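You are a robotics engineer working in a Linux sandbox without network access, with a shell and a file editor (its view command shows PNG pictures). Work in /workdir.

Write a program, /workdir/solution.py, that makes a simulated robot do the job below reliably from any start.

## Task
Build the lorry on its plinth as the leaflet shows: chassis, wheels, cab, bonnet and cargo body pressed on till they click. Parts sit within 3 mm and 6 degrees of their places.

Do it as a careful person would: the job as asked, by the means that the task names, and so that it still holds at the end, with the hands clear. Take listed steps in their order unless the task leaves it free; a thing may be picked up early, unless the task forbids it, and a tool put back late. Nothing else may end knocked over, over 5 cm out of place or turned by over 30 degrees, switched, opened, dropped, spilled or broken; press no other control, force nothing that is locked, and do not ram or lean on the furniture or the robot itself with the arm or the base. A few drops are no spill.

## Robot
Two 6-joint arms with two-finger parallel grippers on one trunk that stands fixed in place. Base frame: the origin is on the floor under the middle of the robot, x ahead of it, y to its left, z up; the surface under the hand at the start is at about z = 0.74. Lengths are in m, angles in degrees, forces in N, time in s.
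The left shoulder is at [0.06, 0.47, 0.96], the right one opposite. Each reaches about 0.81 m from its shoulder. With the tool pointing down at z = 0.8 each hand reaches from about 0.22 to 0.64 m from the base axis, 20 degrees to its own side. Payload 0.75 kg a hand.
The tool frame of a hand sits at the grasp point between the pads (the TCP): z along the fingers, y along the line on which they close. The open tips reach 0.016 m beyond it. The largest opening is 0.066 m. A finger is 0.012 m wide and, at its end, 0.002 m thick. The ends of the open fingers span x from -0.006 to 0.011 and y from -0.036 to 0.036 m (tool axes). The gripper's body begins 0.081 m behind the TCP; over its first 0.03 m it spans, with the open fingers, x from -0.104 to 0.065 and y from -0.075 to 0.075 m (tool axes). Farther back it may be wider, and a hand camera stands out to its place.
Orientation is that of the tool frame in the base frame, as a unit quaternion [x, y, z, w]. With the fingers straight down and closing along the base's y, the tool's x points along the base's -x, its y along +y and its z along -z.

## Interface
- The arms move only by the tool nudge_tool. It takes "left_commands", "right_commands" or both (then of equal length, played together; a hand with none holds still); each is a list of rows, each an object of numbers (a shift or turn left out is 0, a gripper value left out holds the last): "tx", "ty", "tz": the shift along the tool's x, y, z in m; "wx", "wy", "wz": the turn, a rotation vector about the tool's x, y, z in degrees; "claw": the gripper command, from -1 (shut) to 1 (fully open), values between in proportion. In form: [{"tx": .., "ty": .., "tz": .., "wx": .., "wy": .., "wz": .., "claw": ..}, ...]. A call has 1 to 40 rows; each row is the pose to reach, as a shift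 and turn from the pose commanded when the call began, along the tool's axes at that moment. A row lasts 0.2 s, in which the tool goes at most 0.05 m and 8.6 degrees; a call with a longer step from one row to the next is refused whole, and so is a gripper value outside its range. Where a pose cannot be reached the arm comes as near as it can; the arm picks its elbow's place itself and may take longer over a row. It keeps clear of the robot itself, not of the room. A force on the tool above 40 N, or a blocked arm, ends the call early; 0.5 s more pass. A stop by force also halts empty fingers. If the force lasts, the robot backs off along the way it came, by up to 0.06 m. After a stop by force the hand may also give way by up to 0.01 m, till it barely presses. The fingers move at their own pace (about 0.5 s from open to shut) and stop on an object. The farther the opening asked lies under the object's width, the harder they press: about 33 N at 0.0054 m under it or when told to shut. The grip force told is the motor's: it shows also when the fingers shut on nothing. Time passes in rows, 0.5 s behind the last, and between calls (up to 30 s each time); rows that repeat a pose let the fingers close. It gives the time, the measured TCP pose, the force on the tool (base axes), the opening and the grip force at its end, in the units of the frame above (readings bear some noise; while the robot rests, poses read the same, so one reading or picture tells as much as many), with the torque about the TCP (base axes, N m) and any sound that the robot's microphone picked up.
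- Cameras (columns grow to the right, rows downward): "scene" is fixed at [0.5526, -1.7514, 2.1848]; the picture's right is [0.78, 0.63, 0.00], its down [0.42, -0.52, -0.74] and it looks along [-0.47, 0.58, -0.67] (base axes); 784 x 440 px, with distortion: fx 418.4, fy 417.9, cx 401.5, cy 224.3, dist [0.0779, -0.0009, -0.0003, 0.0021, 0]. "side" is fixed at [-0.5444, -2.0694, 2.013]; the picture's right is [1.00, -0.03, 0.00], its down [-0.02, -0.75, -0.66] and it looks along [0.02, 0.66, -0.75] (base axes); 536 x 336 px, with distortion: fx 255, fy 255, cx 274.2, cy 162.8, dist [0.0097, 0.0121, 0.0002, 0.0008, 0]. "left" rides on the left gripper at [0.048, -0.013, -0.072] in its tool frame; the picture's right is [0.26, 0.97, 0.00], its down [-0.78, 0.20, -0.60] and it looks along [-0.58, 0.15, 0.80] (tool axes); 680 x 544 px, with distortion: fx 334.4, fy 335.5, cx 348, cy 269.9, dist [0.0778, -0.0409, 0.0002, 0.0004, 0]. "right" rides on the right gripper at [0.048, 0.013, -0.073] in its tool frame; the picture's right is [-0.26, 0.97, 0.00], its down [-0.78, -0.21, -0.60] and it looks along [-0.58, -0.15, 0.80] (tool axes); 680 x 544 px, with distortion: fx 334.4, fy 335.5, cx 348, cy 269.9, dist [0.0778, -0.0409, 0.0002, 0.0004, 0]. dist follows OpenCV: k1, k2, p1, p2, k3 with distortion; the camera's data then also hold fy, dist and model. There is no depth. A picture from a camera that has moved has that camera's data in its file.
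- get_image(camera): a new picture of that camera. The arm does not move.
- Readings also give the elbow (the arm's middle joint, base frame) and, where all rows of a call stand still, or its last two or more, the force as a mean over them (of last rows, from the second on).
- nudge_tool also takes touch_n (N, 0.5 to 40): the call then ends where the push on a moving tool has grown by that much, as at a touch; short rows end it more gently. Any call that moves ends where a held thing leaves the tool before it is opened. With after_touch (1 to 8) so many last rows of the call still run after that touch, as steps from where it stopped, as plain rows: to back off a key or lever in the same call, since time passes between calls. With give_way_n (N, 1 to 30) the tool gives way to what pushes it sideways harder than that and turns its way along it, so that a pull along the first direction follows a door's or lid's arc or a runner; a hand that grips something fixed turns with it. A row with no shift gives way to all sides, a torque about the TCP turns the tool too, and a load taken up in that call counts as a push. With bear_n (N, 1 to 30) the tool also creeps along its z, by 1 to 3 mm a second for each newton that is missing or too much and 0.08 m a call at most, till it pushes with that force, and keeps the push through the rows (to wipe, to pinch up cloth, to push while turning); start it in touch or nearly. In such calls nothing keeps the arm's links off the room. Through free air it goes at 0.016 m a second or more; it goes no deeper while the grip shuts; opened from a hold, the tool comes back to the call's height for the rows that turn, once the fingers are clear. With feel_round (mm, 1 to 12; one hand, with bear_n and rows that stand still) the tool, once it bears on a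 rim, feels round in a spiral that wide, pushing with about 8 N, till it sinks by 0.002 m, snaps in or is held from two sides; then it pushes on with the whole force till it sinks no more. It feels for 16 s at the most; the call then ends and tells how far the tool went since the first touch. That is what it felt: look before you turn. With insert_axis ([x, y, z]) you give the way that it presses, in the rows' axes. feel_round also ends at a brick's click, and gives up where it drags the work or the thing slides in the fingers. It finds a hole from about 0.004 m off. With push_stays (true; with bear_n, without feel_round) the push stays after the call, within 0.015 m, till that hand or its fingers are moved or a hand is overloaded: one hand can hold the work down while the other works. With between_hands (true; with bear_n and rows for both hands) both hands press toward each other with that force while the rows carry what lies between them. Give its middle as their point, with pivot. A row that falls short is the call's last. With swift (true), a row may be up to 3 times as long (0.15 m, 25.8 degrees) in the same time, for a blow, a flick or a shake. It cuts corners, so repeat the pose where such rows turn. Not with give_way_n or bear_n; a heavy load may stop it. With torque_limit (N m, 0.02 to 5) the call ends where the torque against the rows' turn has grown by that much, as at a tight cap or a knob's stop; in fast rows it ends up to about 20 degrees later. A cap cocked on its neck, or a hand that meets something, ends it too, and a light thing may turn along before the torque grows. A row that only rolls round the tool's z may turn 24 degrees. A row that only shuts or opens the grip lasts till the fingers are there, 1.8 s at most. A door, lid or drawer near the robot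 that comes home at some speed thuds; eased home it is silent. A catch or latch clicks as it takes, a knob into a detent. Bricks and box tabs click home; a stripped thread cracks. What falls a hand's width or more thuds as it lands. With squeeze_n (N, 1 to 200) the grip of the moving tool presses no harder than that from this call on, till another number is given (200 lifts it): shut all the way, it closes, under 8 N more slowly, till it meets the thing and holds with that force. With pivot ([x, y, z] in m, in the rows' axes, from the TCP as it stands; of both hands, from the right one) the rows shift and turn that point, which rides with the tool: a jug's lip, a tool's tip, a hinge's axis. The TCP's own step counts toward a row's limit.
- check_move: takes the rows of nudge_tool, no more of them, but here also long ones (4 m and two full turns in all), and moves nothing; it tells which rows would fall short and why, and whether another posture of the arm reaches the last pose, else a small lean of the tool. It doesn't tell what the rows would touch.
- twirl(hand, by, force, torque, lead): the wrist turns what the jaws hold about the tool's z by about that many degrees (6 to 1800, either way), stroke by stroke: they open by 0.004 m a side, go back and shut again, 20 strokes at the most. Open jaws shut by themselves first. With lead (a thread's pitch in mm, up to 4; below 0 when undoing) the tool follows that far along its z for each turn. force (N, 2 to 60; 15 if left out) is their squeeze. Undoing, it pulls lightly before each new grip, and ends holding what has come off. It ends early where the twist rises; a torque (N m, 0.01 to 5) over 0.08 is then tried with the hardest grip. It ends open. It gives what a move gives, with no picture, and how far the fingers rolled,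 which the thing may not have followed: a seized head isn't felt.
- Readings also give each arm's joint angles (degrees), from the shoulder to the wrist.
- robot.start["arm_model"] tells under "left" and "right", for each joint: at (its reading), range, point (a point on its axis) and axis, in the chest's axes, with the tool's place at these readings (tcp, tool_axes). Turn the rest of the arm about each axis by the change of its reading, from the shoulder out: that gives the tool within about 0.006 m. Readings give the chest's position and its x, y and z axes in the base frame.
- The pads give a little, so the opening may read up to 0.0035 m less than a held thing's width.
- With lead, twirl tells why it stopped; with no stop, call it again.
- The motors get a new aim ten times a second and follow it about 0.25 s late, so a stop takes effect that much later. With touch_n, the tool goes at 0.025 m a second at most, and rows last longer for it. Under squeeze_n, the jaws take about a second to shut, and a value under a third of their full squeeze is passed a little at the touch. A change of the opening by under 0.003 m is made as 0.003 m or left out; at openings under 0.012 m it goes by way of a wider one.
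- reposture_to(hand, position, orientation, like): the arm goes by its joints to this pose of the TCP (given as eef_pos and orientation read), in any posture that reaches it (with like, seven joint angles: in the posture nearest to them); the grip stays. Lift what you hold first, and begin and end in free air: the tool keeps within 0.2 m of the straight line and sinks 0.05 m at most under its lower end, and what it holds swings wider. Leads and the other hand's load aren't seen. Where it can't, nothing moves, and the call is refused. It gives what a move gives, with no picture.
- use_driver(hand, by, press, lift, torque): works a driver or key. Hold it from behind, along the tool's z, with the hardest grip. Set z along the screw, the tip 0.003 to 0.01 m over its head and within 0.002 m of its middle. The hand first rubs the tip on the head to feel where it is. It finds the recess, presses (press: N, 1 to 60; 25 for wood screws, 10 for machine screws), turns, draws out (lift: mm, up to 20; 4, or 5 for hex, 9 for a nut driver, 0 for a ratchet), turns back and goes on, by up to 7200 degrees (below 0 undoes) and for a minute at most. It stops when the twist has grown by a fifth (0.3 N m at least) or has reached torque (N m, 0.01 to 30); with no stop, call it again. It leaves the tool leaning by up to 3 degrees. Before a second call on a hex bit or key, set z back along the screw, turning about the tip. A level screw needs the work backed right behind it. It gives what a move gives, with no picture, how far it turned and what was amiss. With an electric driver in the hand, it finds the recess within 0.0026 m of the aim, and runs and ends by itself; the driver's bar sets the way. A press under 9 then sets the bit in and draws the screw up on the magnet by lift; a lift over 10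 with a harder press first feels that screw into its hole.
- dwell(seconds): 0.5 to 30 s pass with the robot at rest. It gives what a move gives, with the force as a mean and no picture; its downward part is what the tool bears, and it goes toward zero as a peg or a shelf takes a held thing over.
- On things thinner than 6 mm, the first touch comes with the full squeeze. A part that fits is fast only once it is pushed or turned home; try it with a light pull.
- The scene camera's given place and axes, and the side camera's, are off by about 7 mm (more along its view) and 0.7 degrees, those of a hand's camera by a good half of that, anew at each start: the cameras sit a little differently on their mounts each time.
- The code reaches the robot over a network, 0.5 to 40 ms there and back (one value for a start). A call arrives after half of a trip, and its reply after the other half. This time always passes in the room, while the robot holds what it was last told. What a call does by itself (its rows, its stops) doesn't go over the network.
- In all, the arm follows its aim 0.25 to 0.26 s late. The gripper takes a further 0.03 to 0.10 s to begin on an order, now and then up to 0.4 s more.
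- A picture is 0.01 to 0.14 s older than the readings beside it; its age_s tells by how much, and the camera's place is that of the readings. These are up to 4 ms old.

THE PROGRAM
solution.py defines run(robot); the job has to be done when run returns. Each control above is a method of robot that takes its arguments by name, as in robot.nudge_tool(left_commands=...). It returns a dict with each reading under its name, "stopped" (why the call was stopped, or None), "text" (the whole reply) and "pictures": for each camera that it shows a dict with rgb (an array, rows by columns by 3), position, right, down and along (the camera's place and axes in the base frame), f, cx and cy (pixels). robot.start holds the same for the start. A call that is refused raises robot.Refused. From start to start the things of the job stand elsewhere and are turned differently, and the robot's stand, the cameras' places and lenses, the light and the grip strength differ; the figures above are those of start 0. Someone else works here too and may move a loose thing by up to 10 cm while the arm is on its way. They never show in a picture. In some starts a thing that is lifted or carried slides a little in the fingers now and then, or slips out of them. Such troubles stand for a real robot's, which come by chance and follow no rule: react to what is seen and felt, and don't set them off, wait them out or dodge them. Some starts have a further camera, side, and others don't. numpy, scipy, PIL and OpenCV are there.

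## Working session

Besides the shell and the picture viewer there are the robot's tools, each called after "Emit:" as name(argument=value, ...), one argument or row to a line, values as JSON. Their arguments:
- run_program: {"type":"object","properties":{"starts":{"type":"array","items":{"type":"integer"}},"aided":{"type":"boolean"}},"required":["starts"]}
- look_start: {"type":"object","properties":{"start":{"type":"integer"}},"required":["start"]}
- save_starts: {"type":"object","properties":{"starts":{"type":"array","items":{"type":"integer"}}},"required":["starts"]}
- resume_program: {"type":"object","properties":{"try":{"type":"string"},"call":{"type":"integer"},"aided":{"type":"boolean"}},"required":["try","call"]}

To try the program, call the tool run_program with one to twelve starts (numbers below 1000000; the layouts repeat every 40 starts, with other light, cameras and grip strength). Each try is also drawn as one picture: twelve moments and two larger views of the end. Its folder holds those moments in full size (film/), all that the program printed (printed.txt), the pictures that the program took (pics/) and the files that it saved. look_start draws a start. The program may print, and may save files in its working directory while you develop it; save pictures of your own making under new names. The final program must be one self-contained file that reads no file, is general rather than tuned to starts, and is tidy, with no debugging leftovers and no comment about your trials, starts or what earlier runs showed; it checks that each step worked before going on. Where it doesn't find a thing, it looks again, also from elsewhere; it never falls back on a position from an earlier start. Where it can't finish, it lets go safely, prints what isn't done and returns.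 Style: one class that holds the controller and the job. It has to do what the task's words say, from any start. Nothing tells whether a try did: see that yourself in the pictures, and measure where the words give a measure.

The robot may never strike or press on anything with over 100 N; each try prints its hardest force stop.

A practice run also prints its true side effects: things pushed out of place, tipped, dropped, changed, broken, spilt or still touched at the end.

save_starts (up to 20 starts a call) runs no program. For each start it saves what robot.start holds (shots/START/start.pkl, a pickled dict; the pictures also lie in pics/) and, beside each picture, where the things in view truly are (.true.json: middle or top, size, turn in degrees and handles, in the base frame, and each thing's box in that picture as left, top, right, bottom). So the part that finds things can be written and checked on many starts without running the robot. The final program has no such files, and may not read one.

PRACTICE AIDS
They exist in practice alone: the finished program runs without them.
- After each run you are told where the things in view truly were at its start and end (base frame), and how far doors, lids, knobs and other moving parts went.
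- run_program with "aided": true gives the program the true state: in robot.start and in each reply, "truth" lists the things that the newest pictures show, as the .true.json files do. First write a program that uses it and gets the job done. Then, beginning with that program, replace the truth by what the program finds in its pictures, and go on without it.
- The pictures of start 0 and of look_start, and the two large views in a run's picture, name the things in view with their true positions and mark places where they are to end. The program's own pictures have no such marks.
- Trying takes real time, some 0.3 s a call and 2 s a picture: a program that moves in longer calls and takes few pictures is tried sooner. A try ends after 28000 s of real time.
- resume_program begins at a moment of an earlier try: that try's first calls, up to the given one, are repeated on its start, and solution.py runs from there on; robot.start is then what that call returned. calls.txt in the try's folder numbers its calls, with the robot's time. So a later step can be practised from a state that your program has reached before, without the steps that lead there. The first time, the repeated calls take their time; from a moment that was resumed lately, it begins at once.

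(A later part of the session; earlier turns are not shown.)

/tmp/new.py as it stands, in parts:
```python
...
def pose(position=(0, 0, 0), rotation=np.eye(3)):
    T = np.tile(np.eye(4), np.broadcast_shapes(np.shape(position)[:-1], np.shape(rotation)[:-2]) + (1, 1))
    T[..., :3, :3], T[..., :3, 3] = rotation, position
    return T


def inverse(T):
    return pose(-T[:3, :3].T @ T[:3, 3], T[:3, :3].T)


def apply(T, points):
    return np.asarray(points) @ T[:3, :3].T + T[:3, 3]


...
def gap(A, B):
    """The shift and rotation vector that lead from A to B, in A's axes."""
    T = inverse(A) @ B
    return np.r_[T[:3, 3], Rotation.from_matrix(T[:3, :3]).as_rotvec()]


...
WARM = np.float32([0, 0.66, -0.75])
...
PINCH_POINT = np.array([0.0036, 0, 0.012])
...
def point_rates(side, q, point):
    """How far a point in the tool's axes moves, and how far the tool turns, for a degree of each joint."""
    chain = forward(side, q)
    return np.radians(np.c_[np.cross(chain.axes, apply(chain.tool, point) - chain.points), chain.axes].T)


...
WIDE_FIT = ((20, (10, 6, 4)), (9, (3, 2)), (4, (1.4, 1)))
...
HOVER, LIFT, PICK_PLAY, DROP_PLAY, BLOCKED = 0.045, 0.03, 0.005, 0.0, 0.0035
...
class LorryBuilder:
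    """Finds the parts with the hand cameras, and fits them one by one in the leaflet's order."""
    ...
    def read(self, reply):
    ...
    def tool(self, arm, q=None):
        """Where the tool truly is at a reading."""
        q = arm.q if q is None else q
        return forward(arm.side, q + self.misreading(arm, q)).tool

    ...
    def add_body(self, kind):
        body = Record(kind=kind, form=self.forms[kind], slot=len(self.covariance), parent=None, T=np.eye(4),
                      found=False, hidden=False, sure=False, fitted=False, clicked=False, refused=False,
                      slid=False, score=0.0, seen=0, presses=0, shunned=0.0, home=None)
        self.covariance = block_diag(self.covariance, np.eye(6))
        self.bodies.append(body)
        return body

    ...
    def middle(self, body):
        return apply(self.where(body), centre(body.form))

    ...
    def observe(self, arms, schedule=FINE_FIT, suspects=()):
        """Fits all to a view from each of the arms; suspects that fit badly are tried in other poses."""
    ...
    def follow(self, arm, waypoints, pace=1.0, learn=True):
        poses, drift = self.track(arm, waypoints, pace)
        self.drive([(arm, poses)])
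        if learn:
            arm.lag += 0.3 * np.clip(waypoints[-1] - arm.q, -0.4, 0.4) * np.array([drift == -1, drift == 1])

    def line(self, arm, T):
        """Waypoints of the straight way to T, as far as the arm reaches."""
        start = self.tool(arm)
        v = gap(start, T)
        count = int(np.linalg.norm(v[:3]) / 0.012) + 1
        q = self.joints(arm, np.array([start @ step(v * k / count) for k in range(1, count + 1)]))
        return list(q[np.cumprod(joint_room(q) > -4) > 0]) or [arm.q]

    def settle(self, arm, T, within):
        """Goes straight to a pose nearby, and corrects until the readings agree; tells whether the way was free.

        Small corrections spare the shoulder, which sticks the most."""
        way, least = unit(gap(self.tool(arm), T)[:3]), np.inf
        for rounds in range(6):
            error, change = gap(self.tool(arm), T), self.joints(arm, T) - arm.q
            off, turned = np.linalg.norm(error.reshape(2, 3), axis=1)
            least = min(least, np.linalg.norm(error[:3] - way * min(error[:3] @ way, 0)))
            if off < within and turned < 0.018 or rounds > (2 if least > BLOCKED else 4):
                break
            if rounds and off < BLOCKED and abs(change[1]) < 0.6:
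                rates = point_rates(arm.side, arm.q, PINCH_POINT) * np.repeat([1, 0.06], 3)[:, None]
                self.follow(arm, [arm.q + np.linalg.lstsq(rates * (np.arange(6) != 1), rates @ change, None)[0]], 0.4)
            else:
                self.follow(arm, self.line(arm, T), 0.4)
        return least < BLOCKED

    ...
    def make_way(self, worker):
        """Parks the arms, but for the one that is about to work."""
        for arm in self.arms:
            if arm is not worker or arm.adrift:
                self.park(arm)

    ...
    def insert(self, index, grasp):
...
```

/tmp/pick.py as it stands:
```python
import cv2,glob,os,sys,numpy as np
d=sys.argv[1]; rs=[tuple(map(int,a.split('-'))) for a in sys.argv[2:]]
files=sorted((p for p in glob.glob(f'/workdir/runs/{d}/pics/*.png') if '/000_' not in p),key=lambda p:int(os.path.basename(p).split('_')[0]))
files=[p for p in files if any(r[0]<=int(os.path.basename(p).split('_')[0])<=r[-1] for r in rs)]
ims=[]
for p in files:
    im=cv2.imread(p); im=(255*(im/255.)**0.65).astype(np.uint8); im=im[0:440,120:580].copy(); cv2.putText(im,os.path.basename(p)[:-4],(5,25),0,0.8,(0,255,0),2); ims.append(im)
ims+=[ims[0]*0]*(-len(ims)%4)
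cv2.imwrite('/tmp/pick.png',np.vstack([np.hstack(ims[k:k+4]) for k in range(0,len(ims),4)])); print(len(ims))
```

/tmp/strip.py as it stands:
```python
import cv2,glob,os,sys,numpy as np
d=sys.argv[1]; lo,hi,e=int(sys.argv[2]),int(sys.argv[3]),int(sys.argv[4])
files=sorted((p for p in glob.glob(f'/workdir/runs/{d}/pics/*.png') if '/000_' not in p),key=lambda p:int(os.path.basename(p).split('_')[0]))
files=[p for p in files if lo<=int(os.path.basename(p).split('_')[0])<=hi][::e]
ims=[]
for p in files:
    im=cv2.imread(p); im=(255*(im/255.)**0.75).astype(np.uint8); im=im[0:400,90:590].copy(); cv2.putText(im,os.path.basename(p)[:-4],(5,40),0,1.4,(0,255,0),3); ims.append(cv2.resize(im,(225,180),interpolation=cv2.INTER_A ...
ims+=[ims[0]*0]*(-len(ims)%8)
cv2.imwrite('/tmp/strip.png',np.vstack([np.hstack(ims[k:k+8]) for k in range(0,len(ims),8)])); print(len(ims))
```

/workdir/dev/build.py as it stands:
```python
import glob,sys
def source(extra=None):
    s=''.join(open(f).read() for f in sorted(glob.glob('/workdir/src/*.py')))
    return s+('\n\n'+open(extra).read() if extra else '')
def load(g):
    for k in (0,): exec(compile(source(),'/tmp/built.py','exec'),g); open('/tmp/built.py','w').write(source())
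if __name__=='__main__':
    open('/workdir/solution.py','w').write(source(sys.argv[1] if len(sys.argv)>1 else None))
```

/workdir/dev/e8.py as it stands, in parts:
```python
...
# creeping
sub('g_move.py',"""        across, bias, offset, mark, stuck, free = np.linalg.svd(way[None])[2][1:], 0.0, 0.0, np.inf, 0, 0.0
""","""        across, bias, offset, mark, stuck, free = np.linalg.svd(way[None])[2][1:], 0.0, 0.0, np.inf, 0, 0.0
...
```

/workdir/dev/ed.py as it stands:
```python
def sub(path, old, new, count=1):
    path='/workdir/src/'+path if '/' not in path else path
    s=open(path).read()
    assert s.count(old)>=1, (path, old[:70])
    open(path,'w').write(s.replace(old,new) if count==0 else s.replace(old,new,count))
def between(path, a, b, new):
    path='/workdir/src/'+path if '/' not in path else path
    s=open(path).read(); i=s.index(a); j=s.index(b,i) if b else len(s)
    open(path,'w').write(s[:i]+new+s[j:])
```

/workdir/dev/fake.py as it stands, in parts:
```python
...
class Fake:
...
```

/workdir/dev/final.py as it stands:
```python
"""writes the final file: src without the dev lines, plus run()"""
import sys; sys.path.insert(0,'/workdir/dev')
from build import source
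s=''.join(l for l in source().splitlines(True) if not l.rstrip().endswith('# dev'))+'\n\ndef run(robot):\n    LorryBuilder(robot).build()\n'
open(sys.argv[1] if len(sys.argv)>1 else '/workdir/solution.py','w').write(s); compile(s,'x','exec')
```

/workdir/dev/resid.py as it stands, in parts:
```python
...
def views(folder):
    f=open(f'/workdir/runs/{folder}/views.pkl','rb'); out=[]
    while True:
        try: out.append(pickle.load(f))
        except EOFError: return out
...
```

```bash
cd /workdir && cat dev/rerun.py | head -40; grep -n "s.store" -B6 -A3 dev/harness.py | cut -c1-260 | tail -30; ls -la runs/04[345]*/views.pkl | head -20; python3 /tmp/strip.py 046_start98 100 1500 3
```

```text
"""exact offline replay of a dev run: dev/py rerun.py folder hookfile  (hookfile defines hook(b), run before build)"""
import sys,os,glob,pickle
folder='/workdir/runs/'+sys.argv[1]
exec(compile(open(folder+'/solution.py').read(),folder+'/solution.py','exec'))
calls=pickle.load(open(folder+'/calls.pkl','rb'))
files=sorted((p for p in glob.glob(folder+'/pics/*.png') if '/000_' not in p),key=lambda p:int(os.path.basename(p).split('_')[0]))
vf=open(folder+'/views.pkl','rb')
class Replay:
    Refused=KeyError
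    def __init__(s): s.k=s.p=0; s.dev=0
    def get_image(s,camera):
        name,pic,snap,tag=pickle.load(vf); assert name==camera
        pic['rgb']=cv2.imread(files[s.p])[...,::-1].copy(); s.p+=1
        return {'pictures':{camera:pic},'text':''}
    def __getattr__(s,name):
        def call(**k):
            if s.k>=len(calls): raise SystemExit
            n,nm,kk,r=calls[s.k]; s.k+=1
            assert nm==name,(n,nm,name)
            for h in('left_commands','right_commands'):
                if h in kk:
                    d=max(abs(kk[h][-1][a]-k[h][-1][a]) for a in('tx','ty','tz'))
                    if d>max(s.dev*2,2e-4): s.dev=d; print('DEVIATES',n,d,flush=True)
            return r
        return call
import json
r=Replay(); st=dict(calls[0][3]); 
s0=int(sys.argv[1].split('start')[1])%40
st=pickle.load(open(f'/workdir/shots/{s0}/start.pkl','rb')) if not os.path.exists(folder+'/start.pkl') else pickle.load(open(folder+'/start.pkl','rb'))
r.start=st
os.makedirs('/tmp/re_'+sys.argv[1],exist_ok=True); os.chdir('/tmp/re_'+sys.argv[1])
cv2.imwrite=lambda *a:None
b=Dev(r); exec(open(sys.argv[2]).read())
try: b.build()
except (SystemExit,SystemError): pass
23-                  np.array([k[h + '_commands'][-1][a] * 1e3 for a in ('tx', 'ty', 'tz')]) if h + '_commands' in k else '', np.array(r[h + '_force']), r[h + '_gripper_width'] * 1e3, r[h + '_grip_force']) for h in hands),
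24-                  {a: b for a, b in k.items() if a not in ('left_commands', 'right_commands', 'position', 'orientation', 'like', 'hand')} or '') + ' | '.join(extra))
25-            return r
26-        return call
27-class Dev(LorryBuilder):
28-    def __init__(s, robot):
29:        s.file = open('log.txt', 'w'); s.k = 0; s.tag = 'survey'; s.store = open('views.pkl', 'wb'); s.servo = open('servo.pkl', 'wb')
30-        super().__init__(Logged(robot, s.write))
31-    def skips(s, index):
32-        p = np.r_[s.robot.start['left_eef_pos'], s.robot.start['right_eef_pos']]; k = min(KNOWN, key=lambda k: np.abs(p - KNOWN[k]).max())
--
63-    def search(s, body, views):
64-        score, T = body.score, body.T; super().search(body, views); s.note('search %s from %.2f' % (body.kind, score), gap(T, body.T))
65-    def look(s, arms):
66-        views = super().look(arms)
67-        for view in views:
68-            s.k += 1; view.k = s.k; pic = dict(s.robot.pictures[view.arm.name]); pic['rgb'] = s.robot.n
69:            pickle.dump((view.arm.name, pic, s.snapshot(), s.tag), s.store); s.store.flush()
70-        return views
71-    def observe(s, arms, *a, **k):
72-        tools, held, plinth = [s.tool(arm) for arm in arms], arms[0].held, s.plinth.T; T = held and held.T
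-rw-r--r-- 1 agent agent 1501411 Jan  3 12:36 runs/043_start78/views.pkl
-rw-r--r-- 1 agent agent 1491138 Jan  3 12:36 runs/043_start82/views.pkl
-rw-r--r-- 1 agent agent 1481706 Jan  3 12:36 runs/043_start86/views.pkl
-rw-r--r-- 1 agent agent 1521516 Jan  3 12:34 runs/043_start88/views.pkl
-rw-r--r-- 1 agent agent 1349819 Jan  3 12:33 runs/043_start90/views.pkl
-rw-r--r-- 1 agent agent 1804619 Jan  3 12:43 runs/043_start91/views.pkl
-rw-r--r-- 1 agent agent 1541993 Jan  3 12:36 runs/043_start93/views.pkl
-rw-r--r-- 1 agent agent 1653124 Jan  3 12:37 runs/043_start94/views.pkl
-rw-r--r-- 1 agent agent 1400915 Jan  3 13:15 runs/044_start83/views.pkl
-rw-r--r-- 1 agent agent 1297532 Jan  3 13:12 runs/044_start85/views.pkl
-rw-r--r-- 1 agent agent 1188263 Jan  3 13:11 runs/044_start90/views.pkl
-rw-r--r-- 1 agent agent 1400455 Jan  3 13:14 runs/044_start94/views.pkl
-rw-r--r-- 1 agent agent 1714434 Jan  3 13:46 runs/045_start83/views.pkl
-rw-r--r-- 1 agent agent 1481309 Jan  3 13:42 runs/045_start85/views.pkl
-rw-r--r-- 1 agent agent 1582810 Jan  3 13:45 runs/045_start87/views.pkl
-rw-r--r-- 1 agent agent 1794451 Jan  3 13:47 runs/045_start90/views.pkl
-rw-r--r-- 1 agent agent 1592690 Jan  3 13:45 runs/045_start92/views.pkl
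-rw-r--r-- 1 agent agent 2067451 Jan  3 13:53 runs/045_start94/views.pkl
80
```

View /tmp/strip.png

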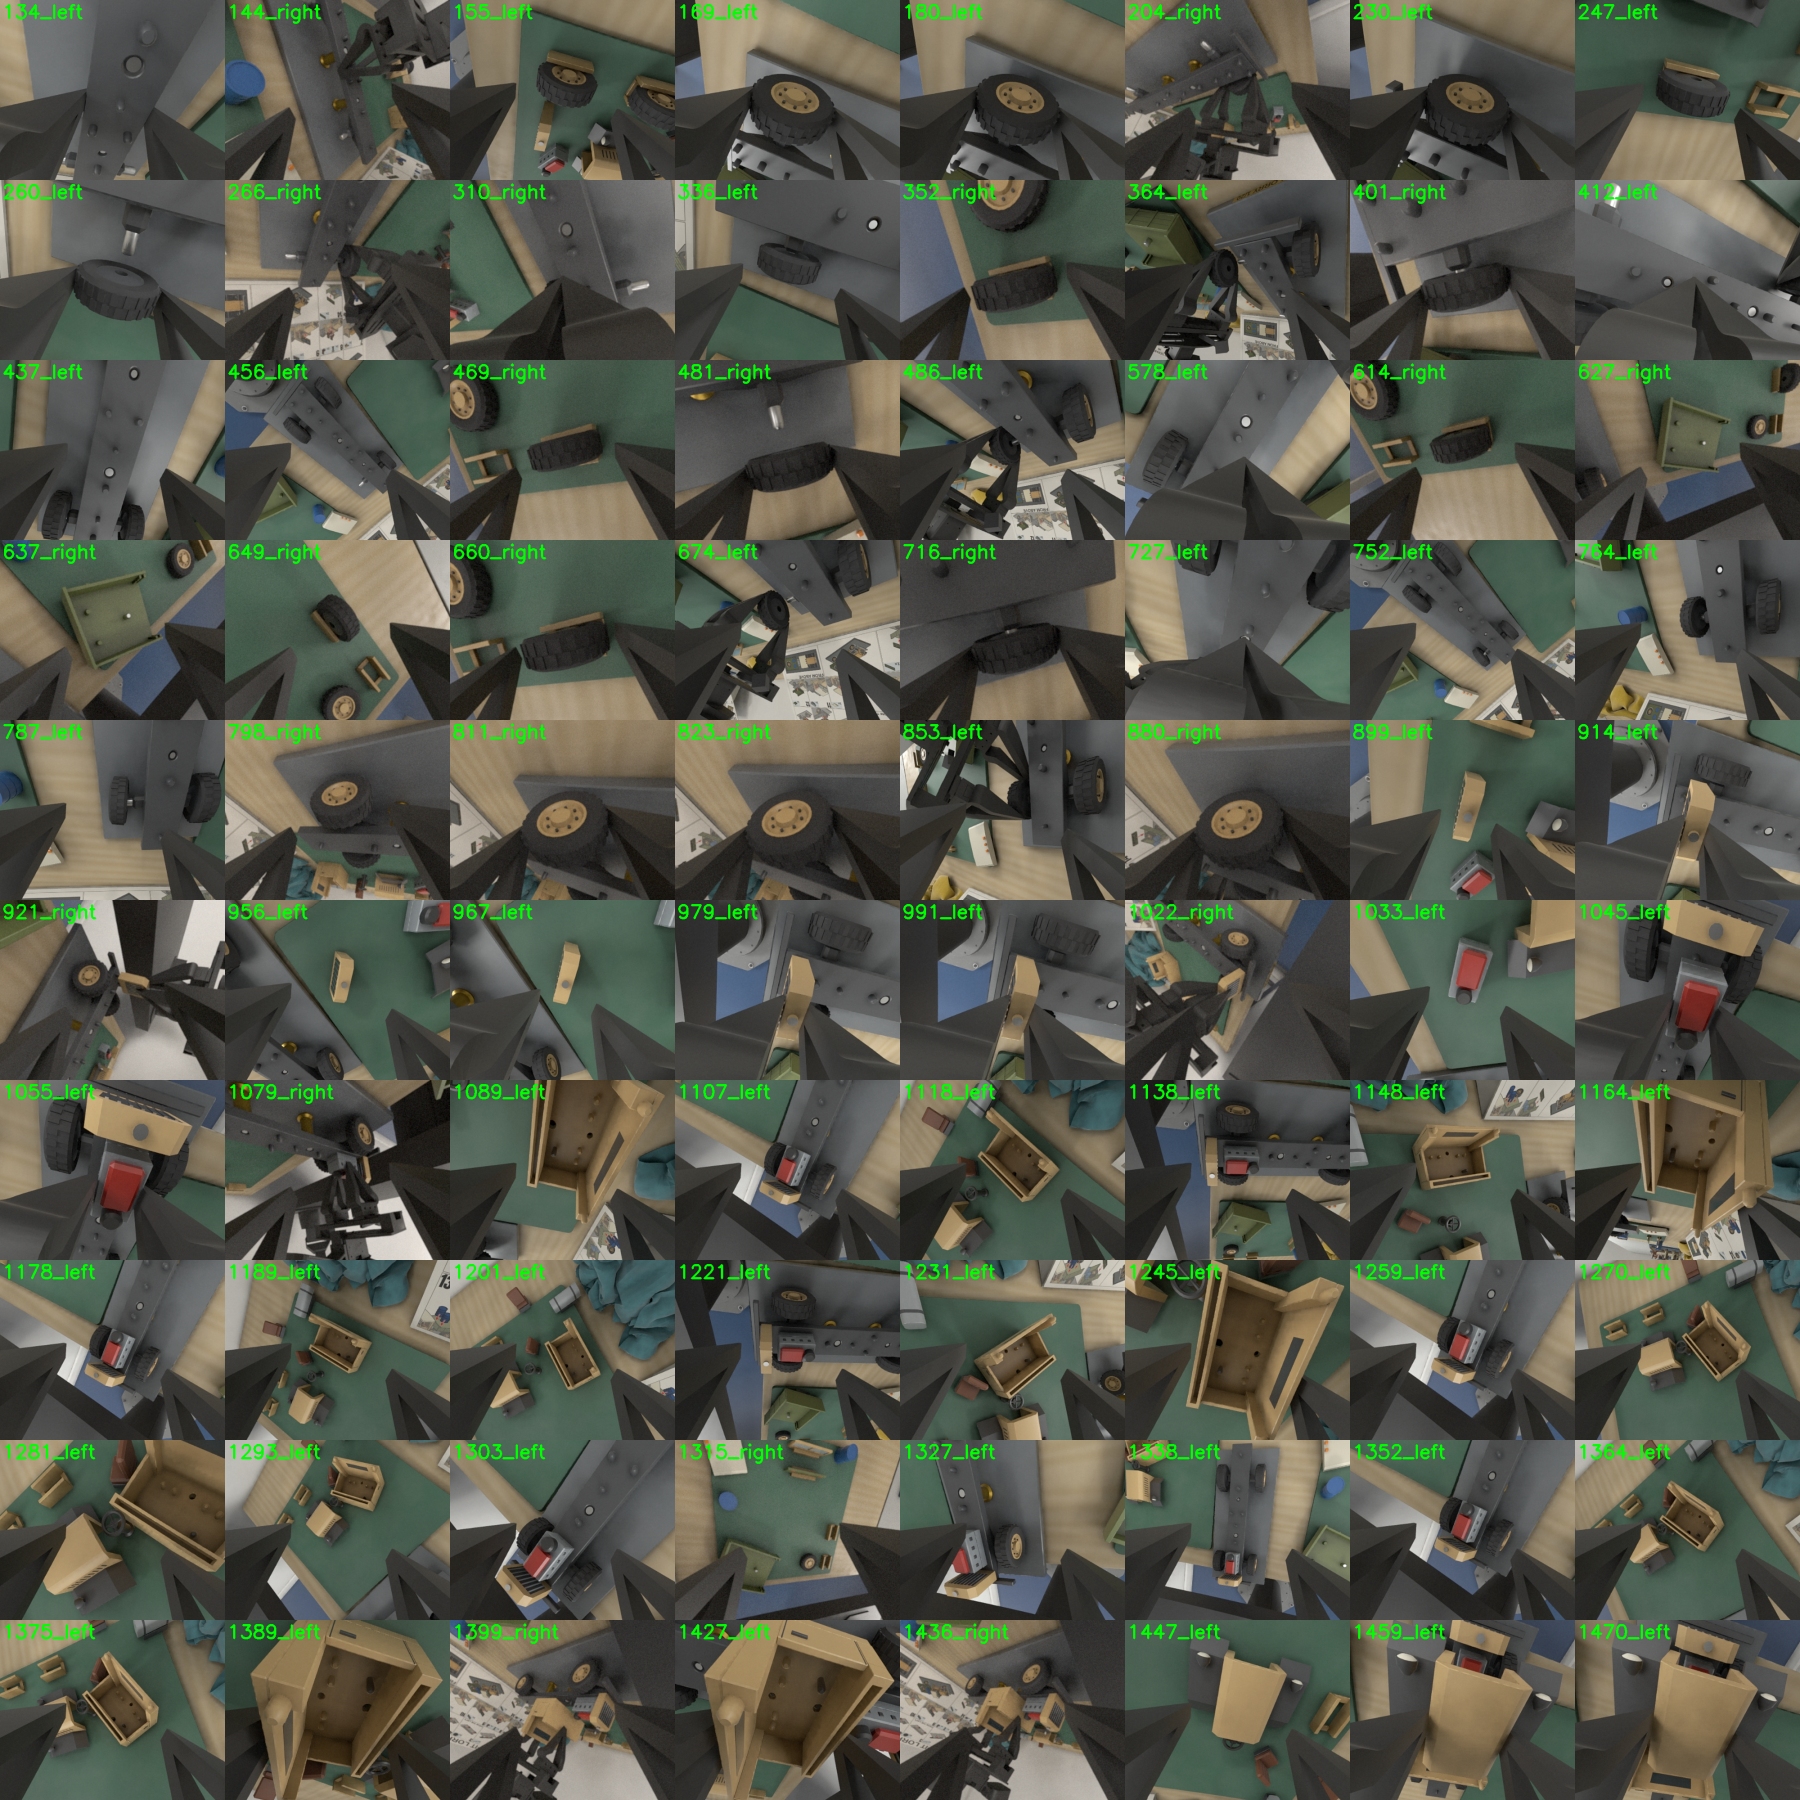

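```bash
cd /workdir && for r in 036 037 038 039 040 041 042 043 045 046; do echo "$r n=$(ls -d runs/${r}_* 2>/dev/null| wc -l) getat=$(cat runs/${r}_*/printed.txt | grep -c 'cannot get at') caught=$(cat runs/${r}_*/printed.txt | grep -c 'caught on')"; done; grep -H "cannot get at" runs/03[4-9]*/printed.txt runs/04*/printed.txt | sed 's/runs.//; s/.printed.txt:Setback: the fingers cannot get at the//' | tr '\n' ';'; python3 /tmp/pick.py 046_start98 1084-1100 1155-1170 1236-1252; python3 - <<'EOF'
import json,glob,os
import numpy as np
for p in sorted(glob.glob('/workdir/runs/046_start98/pics/*_left.json'),key=lambda p:int(os.path.basename(p).split('_')[0])):
    n=int(os.path.basename(p).split('_')[0])
    if 1084<=n<=1100 or 1155<=n<=1170 or 1236<=n<=1252:
        j=json.load(open(p)); print(n,j['position'],j['along'])
EOF
```

```text
036 n=8 getat=0 caught=2
037 n=1 getat=0 caught=0
038 n=4 getat=1 caught=0
039 n=2 getat=0 caught=0
040 n=2 getat=0 caught=0
041 n=8 getat=1 caught=1
042 n=8 getat=1 caught=2
043 n=8 getat=0 caught=1
045 n=6 getat=0 caught=0
046 n=8 getat=7 caught=1
038_start75 chassis;041_start82 seat;042_start93 roof;046_start96 windscreen;046_start97 cab;046_start98 wheel;046_start98 cab;046_start98 cab;046_start98 cab;046_start98 seat;8
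1089 [0.5688, 0.3943, 0.9032] [0.1209, -0.7159, -0.6876]
1156 [0.5658, 0.4412, 0.8659] [0.1531, -0.9186, -0.3644]
1164 [0.5684, 0.433, 0.8562] [0.154, -0.9177, -0.3661]
1240 [0.5187, 0.3483, 0.913] [0.2393, -0.2729, -0.9317]
1245 [0.5128, 0.3568, 0.8946] [0.2448, -0.2785, -0.9288]
```

View /tmp/pick.png

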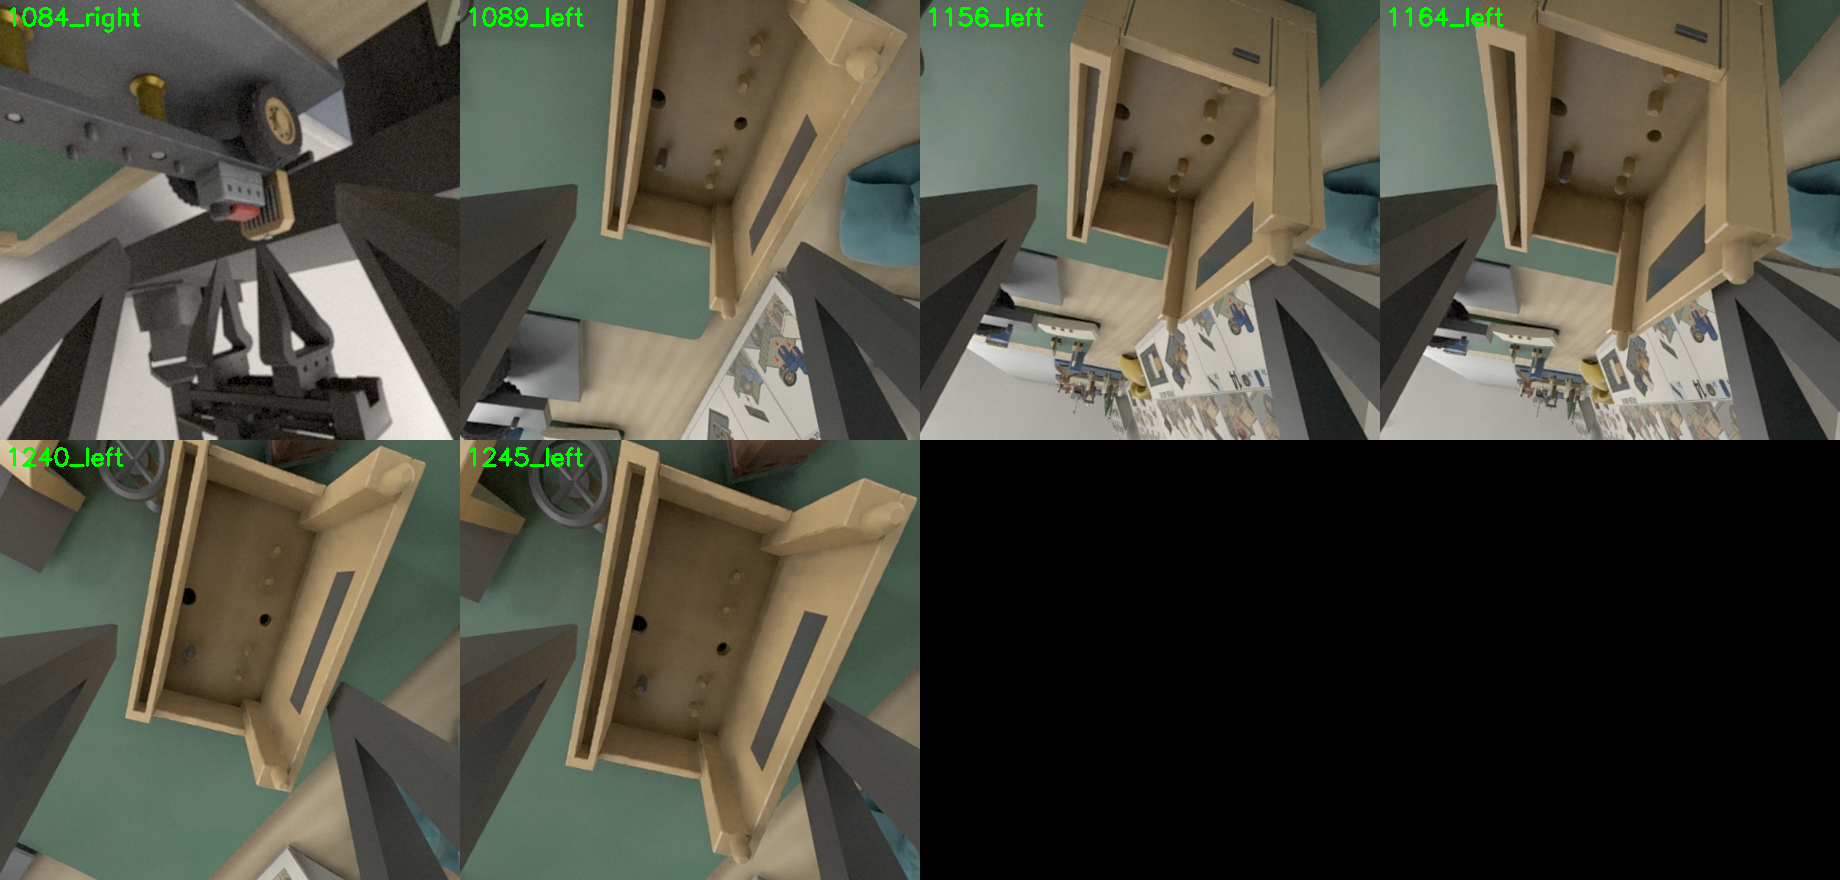

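```bash
cd /workdir && cat > dev/e47.py <<'EOF'
from ed import *
between('g_move.py', "            if rounds and off < BLOCKED and abs(change[1]) < 0.6:", "        return least < BLOCKED", '''            rates = point_rates(arm.side, arm.q, PINCH_POINT) * np.repeat([1, 0.06], 3)[:, None]
            spared = np.linalg.lstsq(rates * (np.arange(6) != 1), rates @ change, None)[0]
            small = rounds and abs(change[1]) < 0.6 and np.linalg.norm(rates[:3] @ (change - spared)) < BLOCKED
            self.follow(arm, [arm.q + spared] if small else self.line(arm, T), 0.4)
''')
EOF
dev/py e47.py && rm dev/e47.py && python3 dev/final.py /tmp/new.py && awk 'length>120' /tmp/new.py; grep -n "def point_rates" -A8 /tmp/new.py; diff dev/bak/final_046.py /tmp/new.py
cat > /tmp/cmpw.py <<'EOF'
import sys, pickle, glob, os
exec(open('/tmp/new.py').read())
np.set_printoptions(precision=2, suppress=True, linewidth=200)
class R: start = pickle.load(open('/workdir/shots/11/start.pkl','rb'))
b = LorryBuilder(R()); W = WARM.copy()
for run in sys.argv[1:]:
    folder = '/workdir/runs/' + run
    files = sorted((p for p in glob.glob(folder+'/pics/*.png') if '/000_' not in p), key=lambda p: int(os.path.basename(p).split('_')[0]))
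    f = open(folder + '/views.pkl', 'rb'); rows = []
    for k, path in enumerate(files):
        name, pic, snap, tag = pickle.load(f)
        if k < 14 or k % 7: continue
        pic['rgb'] = cv2.imread(path)[..., ::-1].copy(); out = []
        for w in (0, 1):
            WARM[:] = W * w
            b.bodies, b.parts, b.covariance = [], [], b.covariance[:48, :48]
            for kind, T, found, parent in snap['bodies']: x = b.add_body(kind); x.T, x.found = T.copy(), found
            for x, (_, _, _, parent) in zip(b.bodies, snap['bodies']): x.parent = None if parent is None else getattr(b, parent) if isinstance(parent, str) else b.bodies[parent]
            b.read(snap['reply'])
            for a, c in zip(b.arms, snap['cal']): a.calibration = c.copy()
            b.covariance = np.diag(np.float64(snap['cov']) + 1e-12)
            class Rb:
                dwell = staticmethod(lambda seconds: snap['reply']); get_image = staticmethod(lambda camera: {'pictures': {camera: pic}})
            b.robot = Rb(); v, = b.observe([getattr(b, name)], WIDE_FIT)
            out.append({i: (x.score, apply(inverse(v.camera), b.middle(x))) for i, x in enumerate(b.bodies) if x.seen > 150 and 'mat' not in x.kind})
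        rows += [(v.warmth, out[1][i][0] - out[0][i][0], 1e3 * np.linalg.norm(out[1][i][1] - out[0][i][1])) for i in out[0] if i in out[1]]
    print(run, len(rows), 'warmth, dscore, dmm at 0/50/90/100 %:', np.percentile(rows, [0, 50, 90, 100], axis=0).T.round(2).tolist(), flush=True)
EOF
(OMP_NUM_THREADS=1 timeout 150 python3 /tmp/cmpw.py 045_start90 043_start86 > /tmp/a.txt 2>&1 &  OMP_NUM_THREADS=1 timeout 150 python3 /tmp/cmpw.py 045_start92 043_start93 > /tmp/b.txt 2>&1; wait); cat /tmp/a.txt /tmp/b.txt
```

```text
586:def point_rates(side, q, point):
587-    """How far a point in the tool's axes moves, and how far the tool turns, for a degree of each joint."""
588-    chain = forward(side, q)
589-    return np.radians(np.c_[np.cross(chain.axes, apply(chain.tool, point) - chain.points), chain.axes].T)
590-
591-
592-def fused(side, T, angles):
593-    """The joint angles that best fit a rounded tool pose and rounded joint readings."""
594-    q = joints_for(side, T)
202a203,204
> # The way in which tones change in the light that the cab's walls throw back.
> WARM = np.float32([0, 0.66, -0.75])
382c384
<                   cast=np.zeros(3, np.float32))
---
>                   cast=np.zeros(3, np.float32), warmth=0.0)
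437c439,440
<     error = (seen - view.cast - TONES[paint] - 0.2 * bleed) / np.hypot(SPREADS[paint], 0.25 * bleed)
---
>     error = seen - view.cast - TONES[paint] - 0.2 * bleed
>     error = (error - WARM * np.clip(error @ WARM, 0, view.warmth)[..., None]) / np.hypot(SPREADS[paint], 0.25 * bleed)
940c943
<         """Takes the picture's exposure and colour cast from the surfaces that should show in it."""
---
>         """Takes a picture's exposure, its colour cast and the warmth in the cab from the surfaces that should show."""
943,945c946,952
<         known = np.isin(paint, [PAINTS.index(name) for name in ('mat', 'slate', 'olive', 'tan')]) & usable(view, uv)
<         if known.sum() > 30:
<             view.cast = np.median(sample(view.tones, uv[known]) - TONES[paint[known]], 0)
---
>         errors = sample(view.tones, uv) - TONES[paint]
>         outside, inside = (errors[np.isin(paint, [PAINTS.index(name) for name in names]) & usable(view, uv)]
>                            for names in (('mat', 'slate', 'olive', 'tan'), ('floor', 'leather')))
>         if len(outside) > 30:
>             view.cast = np.median(outside, 0)
>         if len(inside) > 3:
>             view.warmth = np.clip(1.3 * np.median((inside - view.cast) @ WARM), 0, 0.3)
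1391,1395c1398,1401
<             if rounds and off < BLOCKED and abs(change[1]) < 0.6:
<                 rates = point_rates(arm.side, arm.q, PINCH_POINT) * np.repeat([1, 0.06], 3)[:, None]
<                 self.follow(arm, [arm.q + np.linalg.lstsq(rates * (np.arange(6) != 1), rates @ change, None)[0]], 0.4)
<             else:
<                 self.follow(arm, self.line(arm, T), 0.4)
---
>             rates = point_rates(arm.side, arm.q, PINCH_POINT) * np.repeat([1, 0.06], 3)[:, None]
>             spared = np.linalg.lstsq(rates * (np.arange(6) != 1), rates @ change, None)[0]
>             small = rounds and abs(change[1]) < 0.6 and np.linalg.norm(rates[:3] @ (change - spared)) < BLOCKED
>             self.follow(arm, [arm.q + spared] if small else self.line(arm, T), 0.4)
045_start90 124 warmth, dscore, dmm at 0/50/90/100 %: [[0.0, 0.0, 0.03, 0.05], [0.0, 0.0, 0.02, 0.06], [0.0, 0.0, 0.01, 0.03]]
043_start86 83 warmth, dscore, dmm at 0/50/90/100 %: [[0.0, 0.0, 0.04, 0.05], [0.0, 0.0, 0.02, 0.03], [0.0, 0.0, 0.01, 0.06]]
045_start92 113 warmth, dscore, dmm at 0/50/90/100 %: [[0.0, 0.0, 0.05, 0.06], [0.0, 0.0, 0.03, 0.08], [0.0, 0.0, 0.01, 0.07]]
043_start93 91 warmth, dscore, dmm at 0/50/90/100 %: [[0.0, 0.0, 0.01, 0.05], [-0.0, 0.0, 0.01, 0.07], [0.0, 0.0, 0.0, 0.09]]
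```

```bash
cd /workdir && python3 dev/final.py && cmp solution.py /tmp/new.py && cp solution.py dev/bak/final_047.py && cp -r src dev/bak/src_047 && cat > /tmp/st.py <<'EOF'
import sys; sys.path.insert(0,'/workdir/dev')
exec(open('/workdir/solution.py').read())
from fake import Fake
b = LorryBuilder(Fake(globals(), 11)); b.make_way(None)
for arm in b.arms:
    for d in ((0, 0, -0.02), (0.004, 0, 0.004), (0, 0.001, 0)):
        T = pose(d) @ b.tool(arm); print(b.settle(arm, T, 0.00001), np.round(gap(b.tool(arm), T)[:3] * 1e3, 2), b.robot.calls)
EOF
python3 /tmp/st.py; grep -c "# dev\|self.note\|self.trace" solution.py
```

```text
True [0.23 0.   0.11] 7
True [0.2 0.  0.1] 12
True [ 0.2 -0.   0.1] 17
True [0.23 0.   0.11] 22
True [0.2 0.  0.1] 27
True [ 0.2 -0.   0.1] 32
0
```

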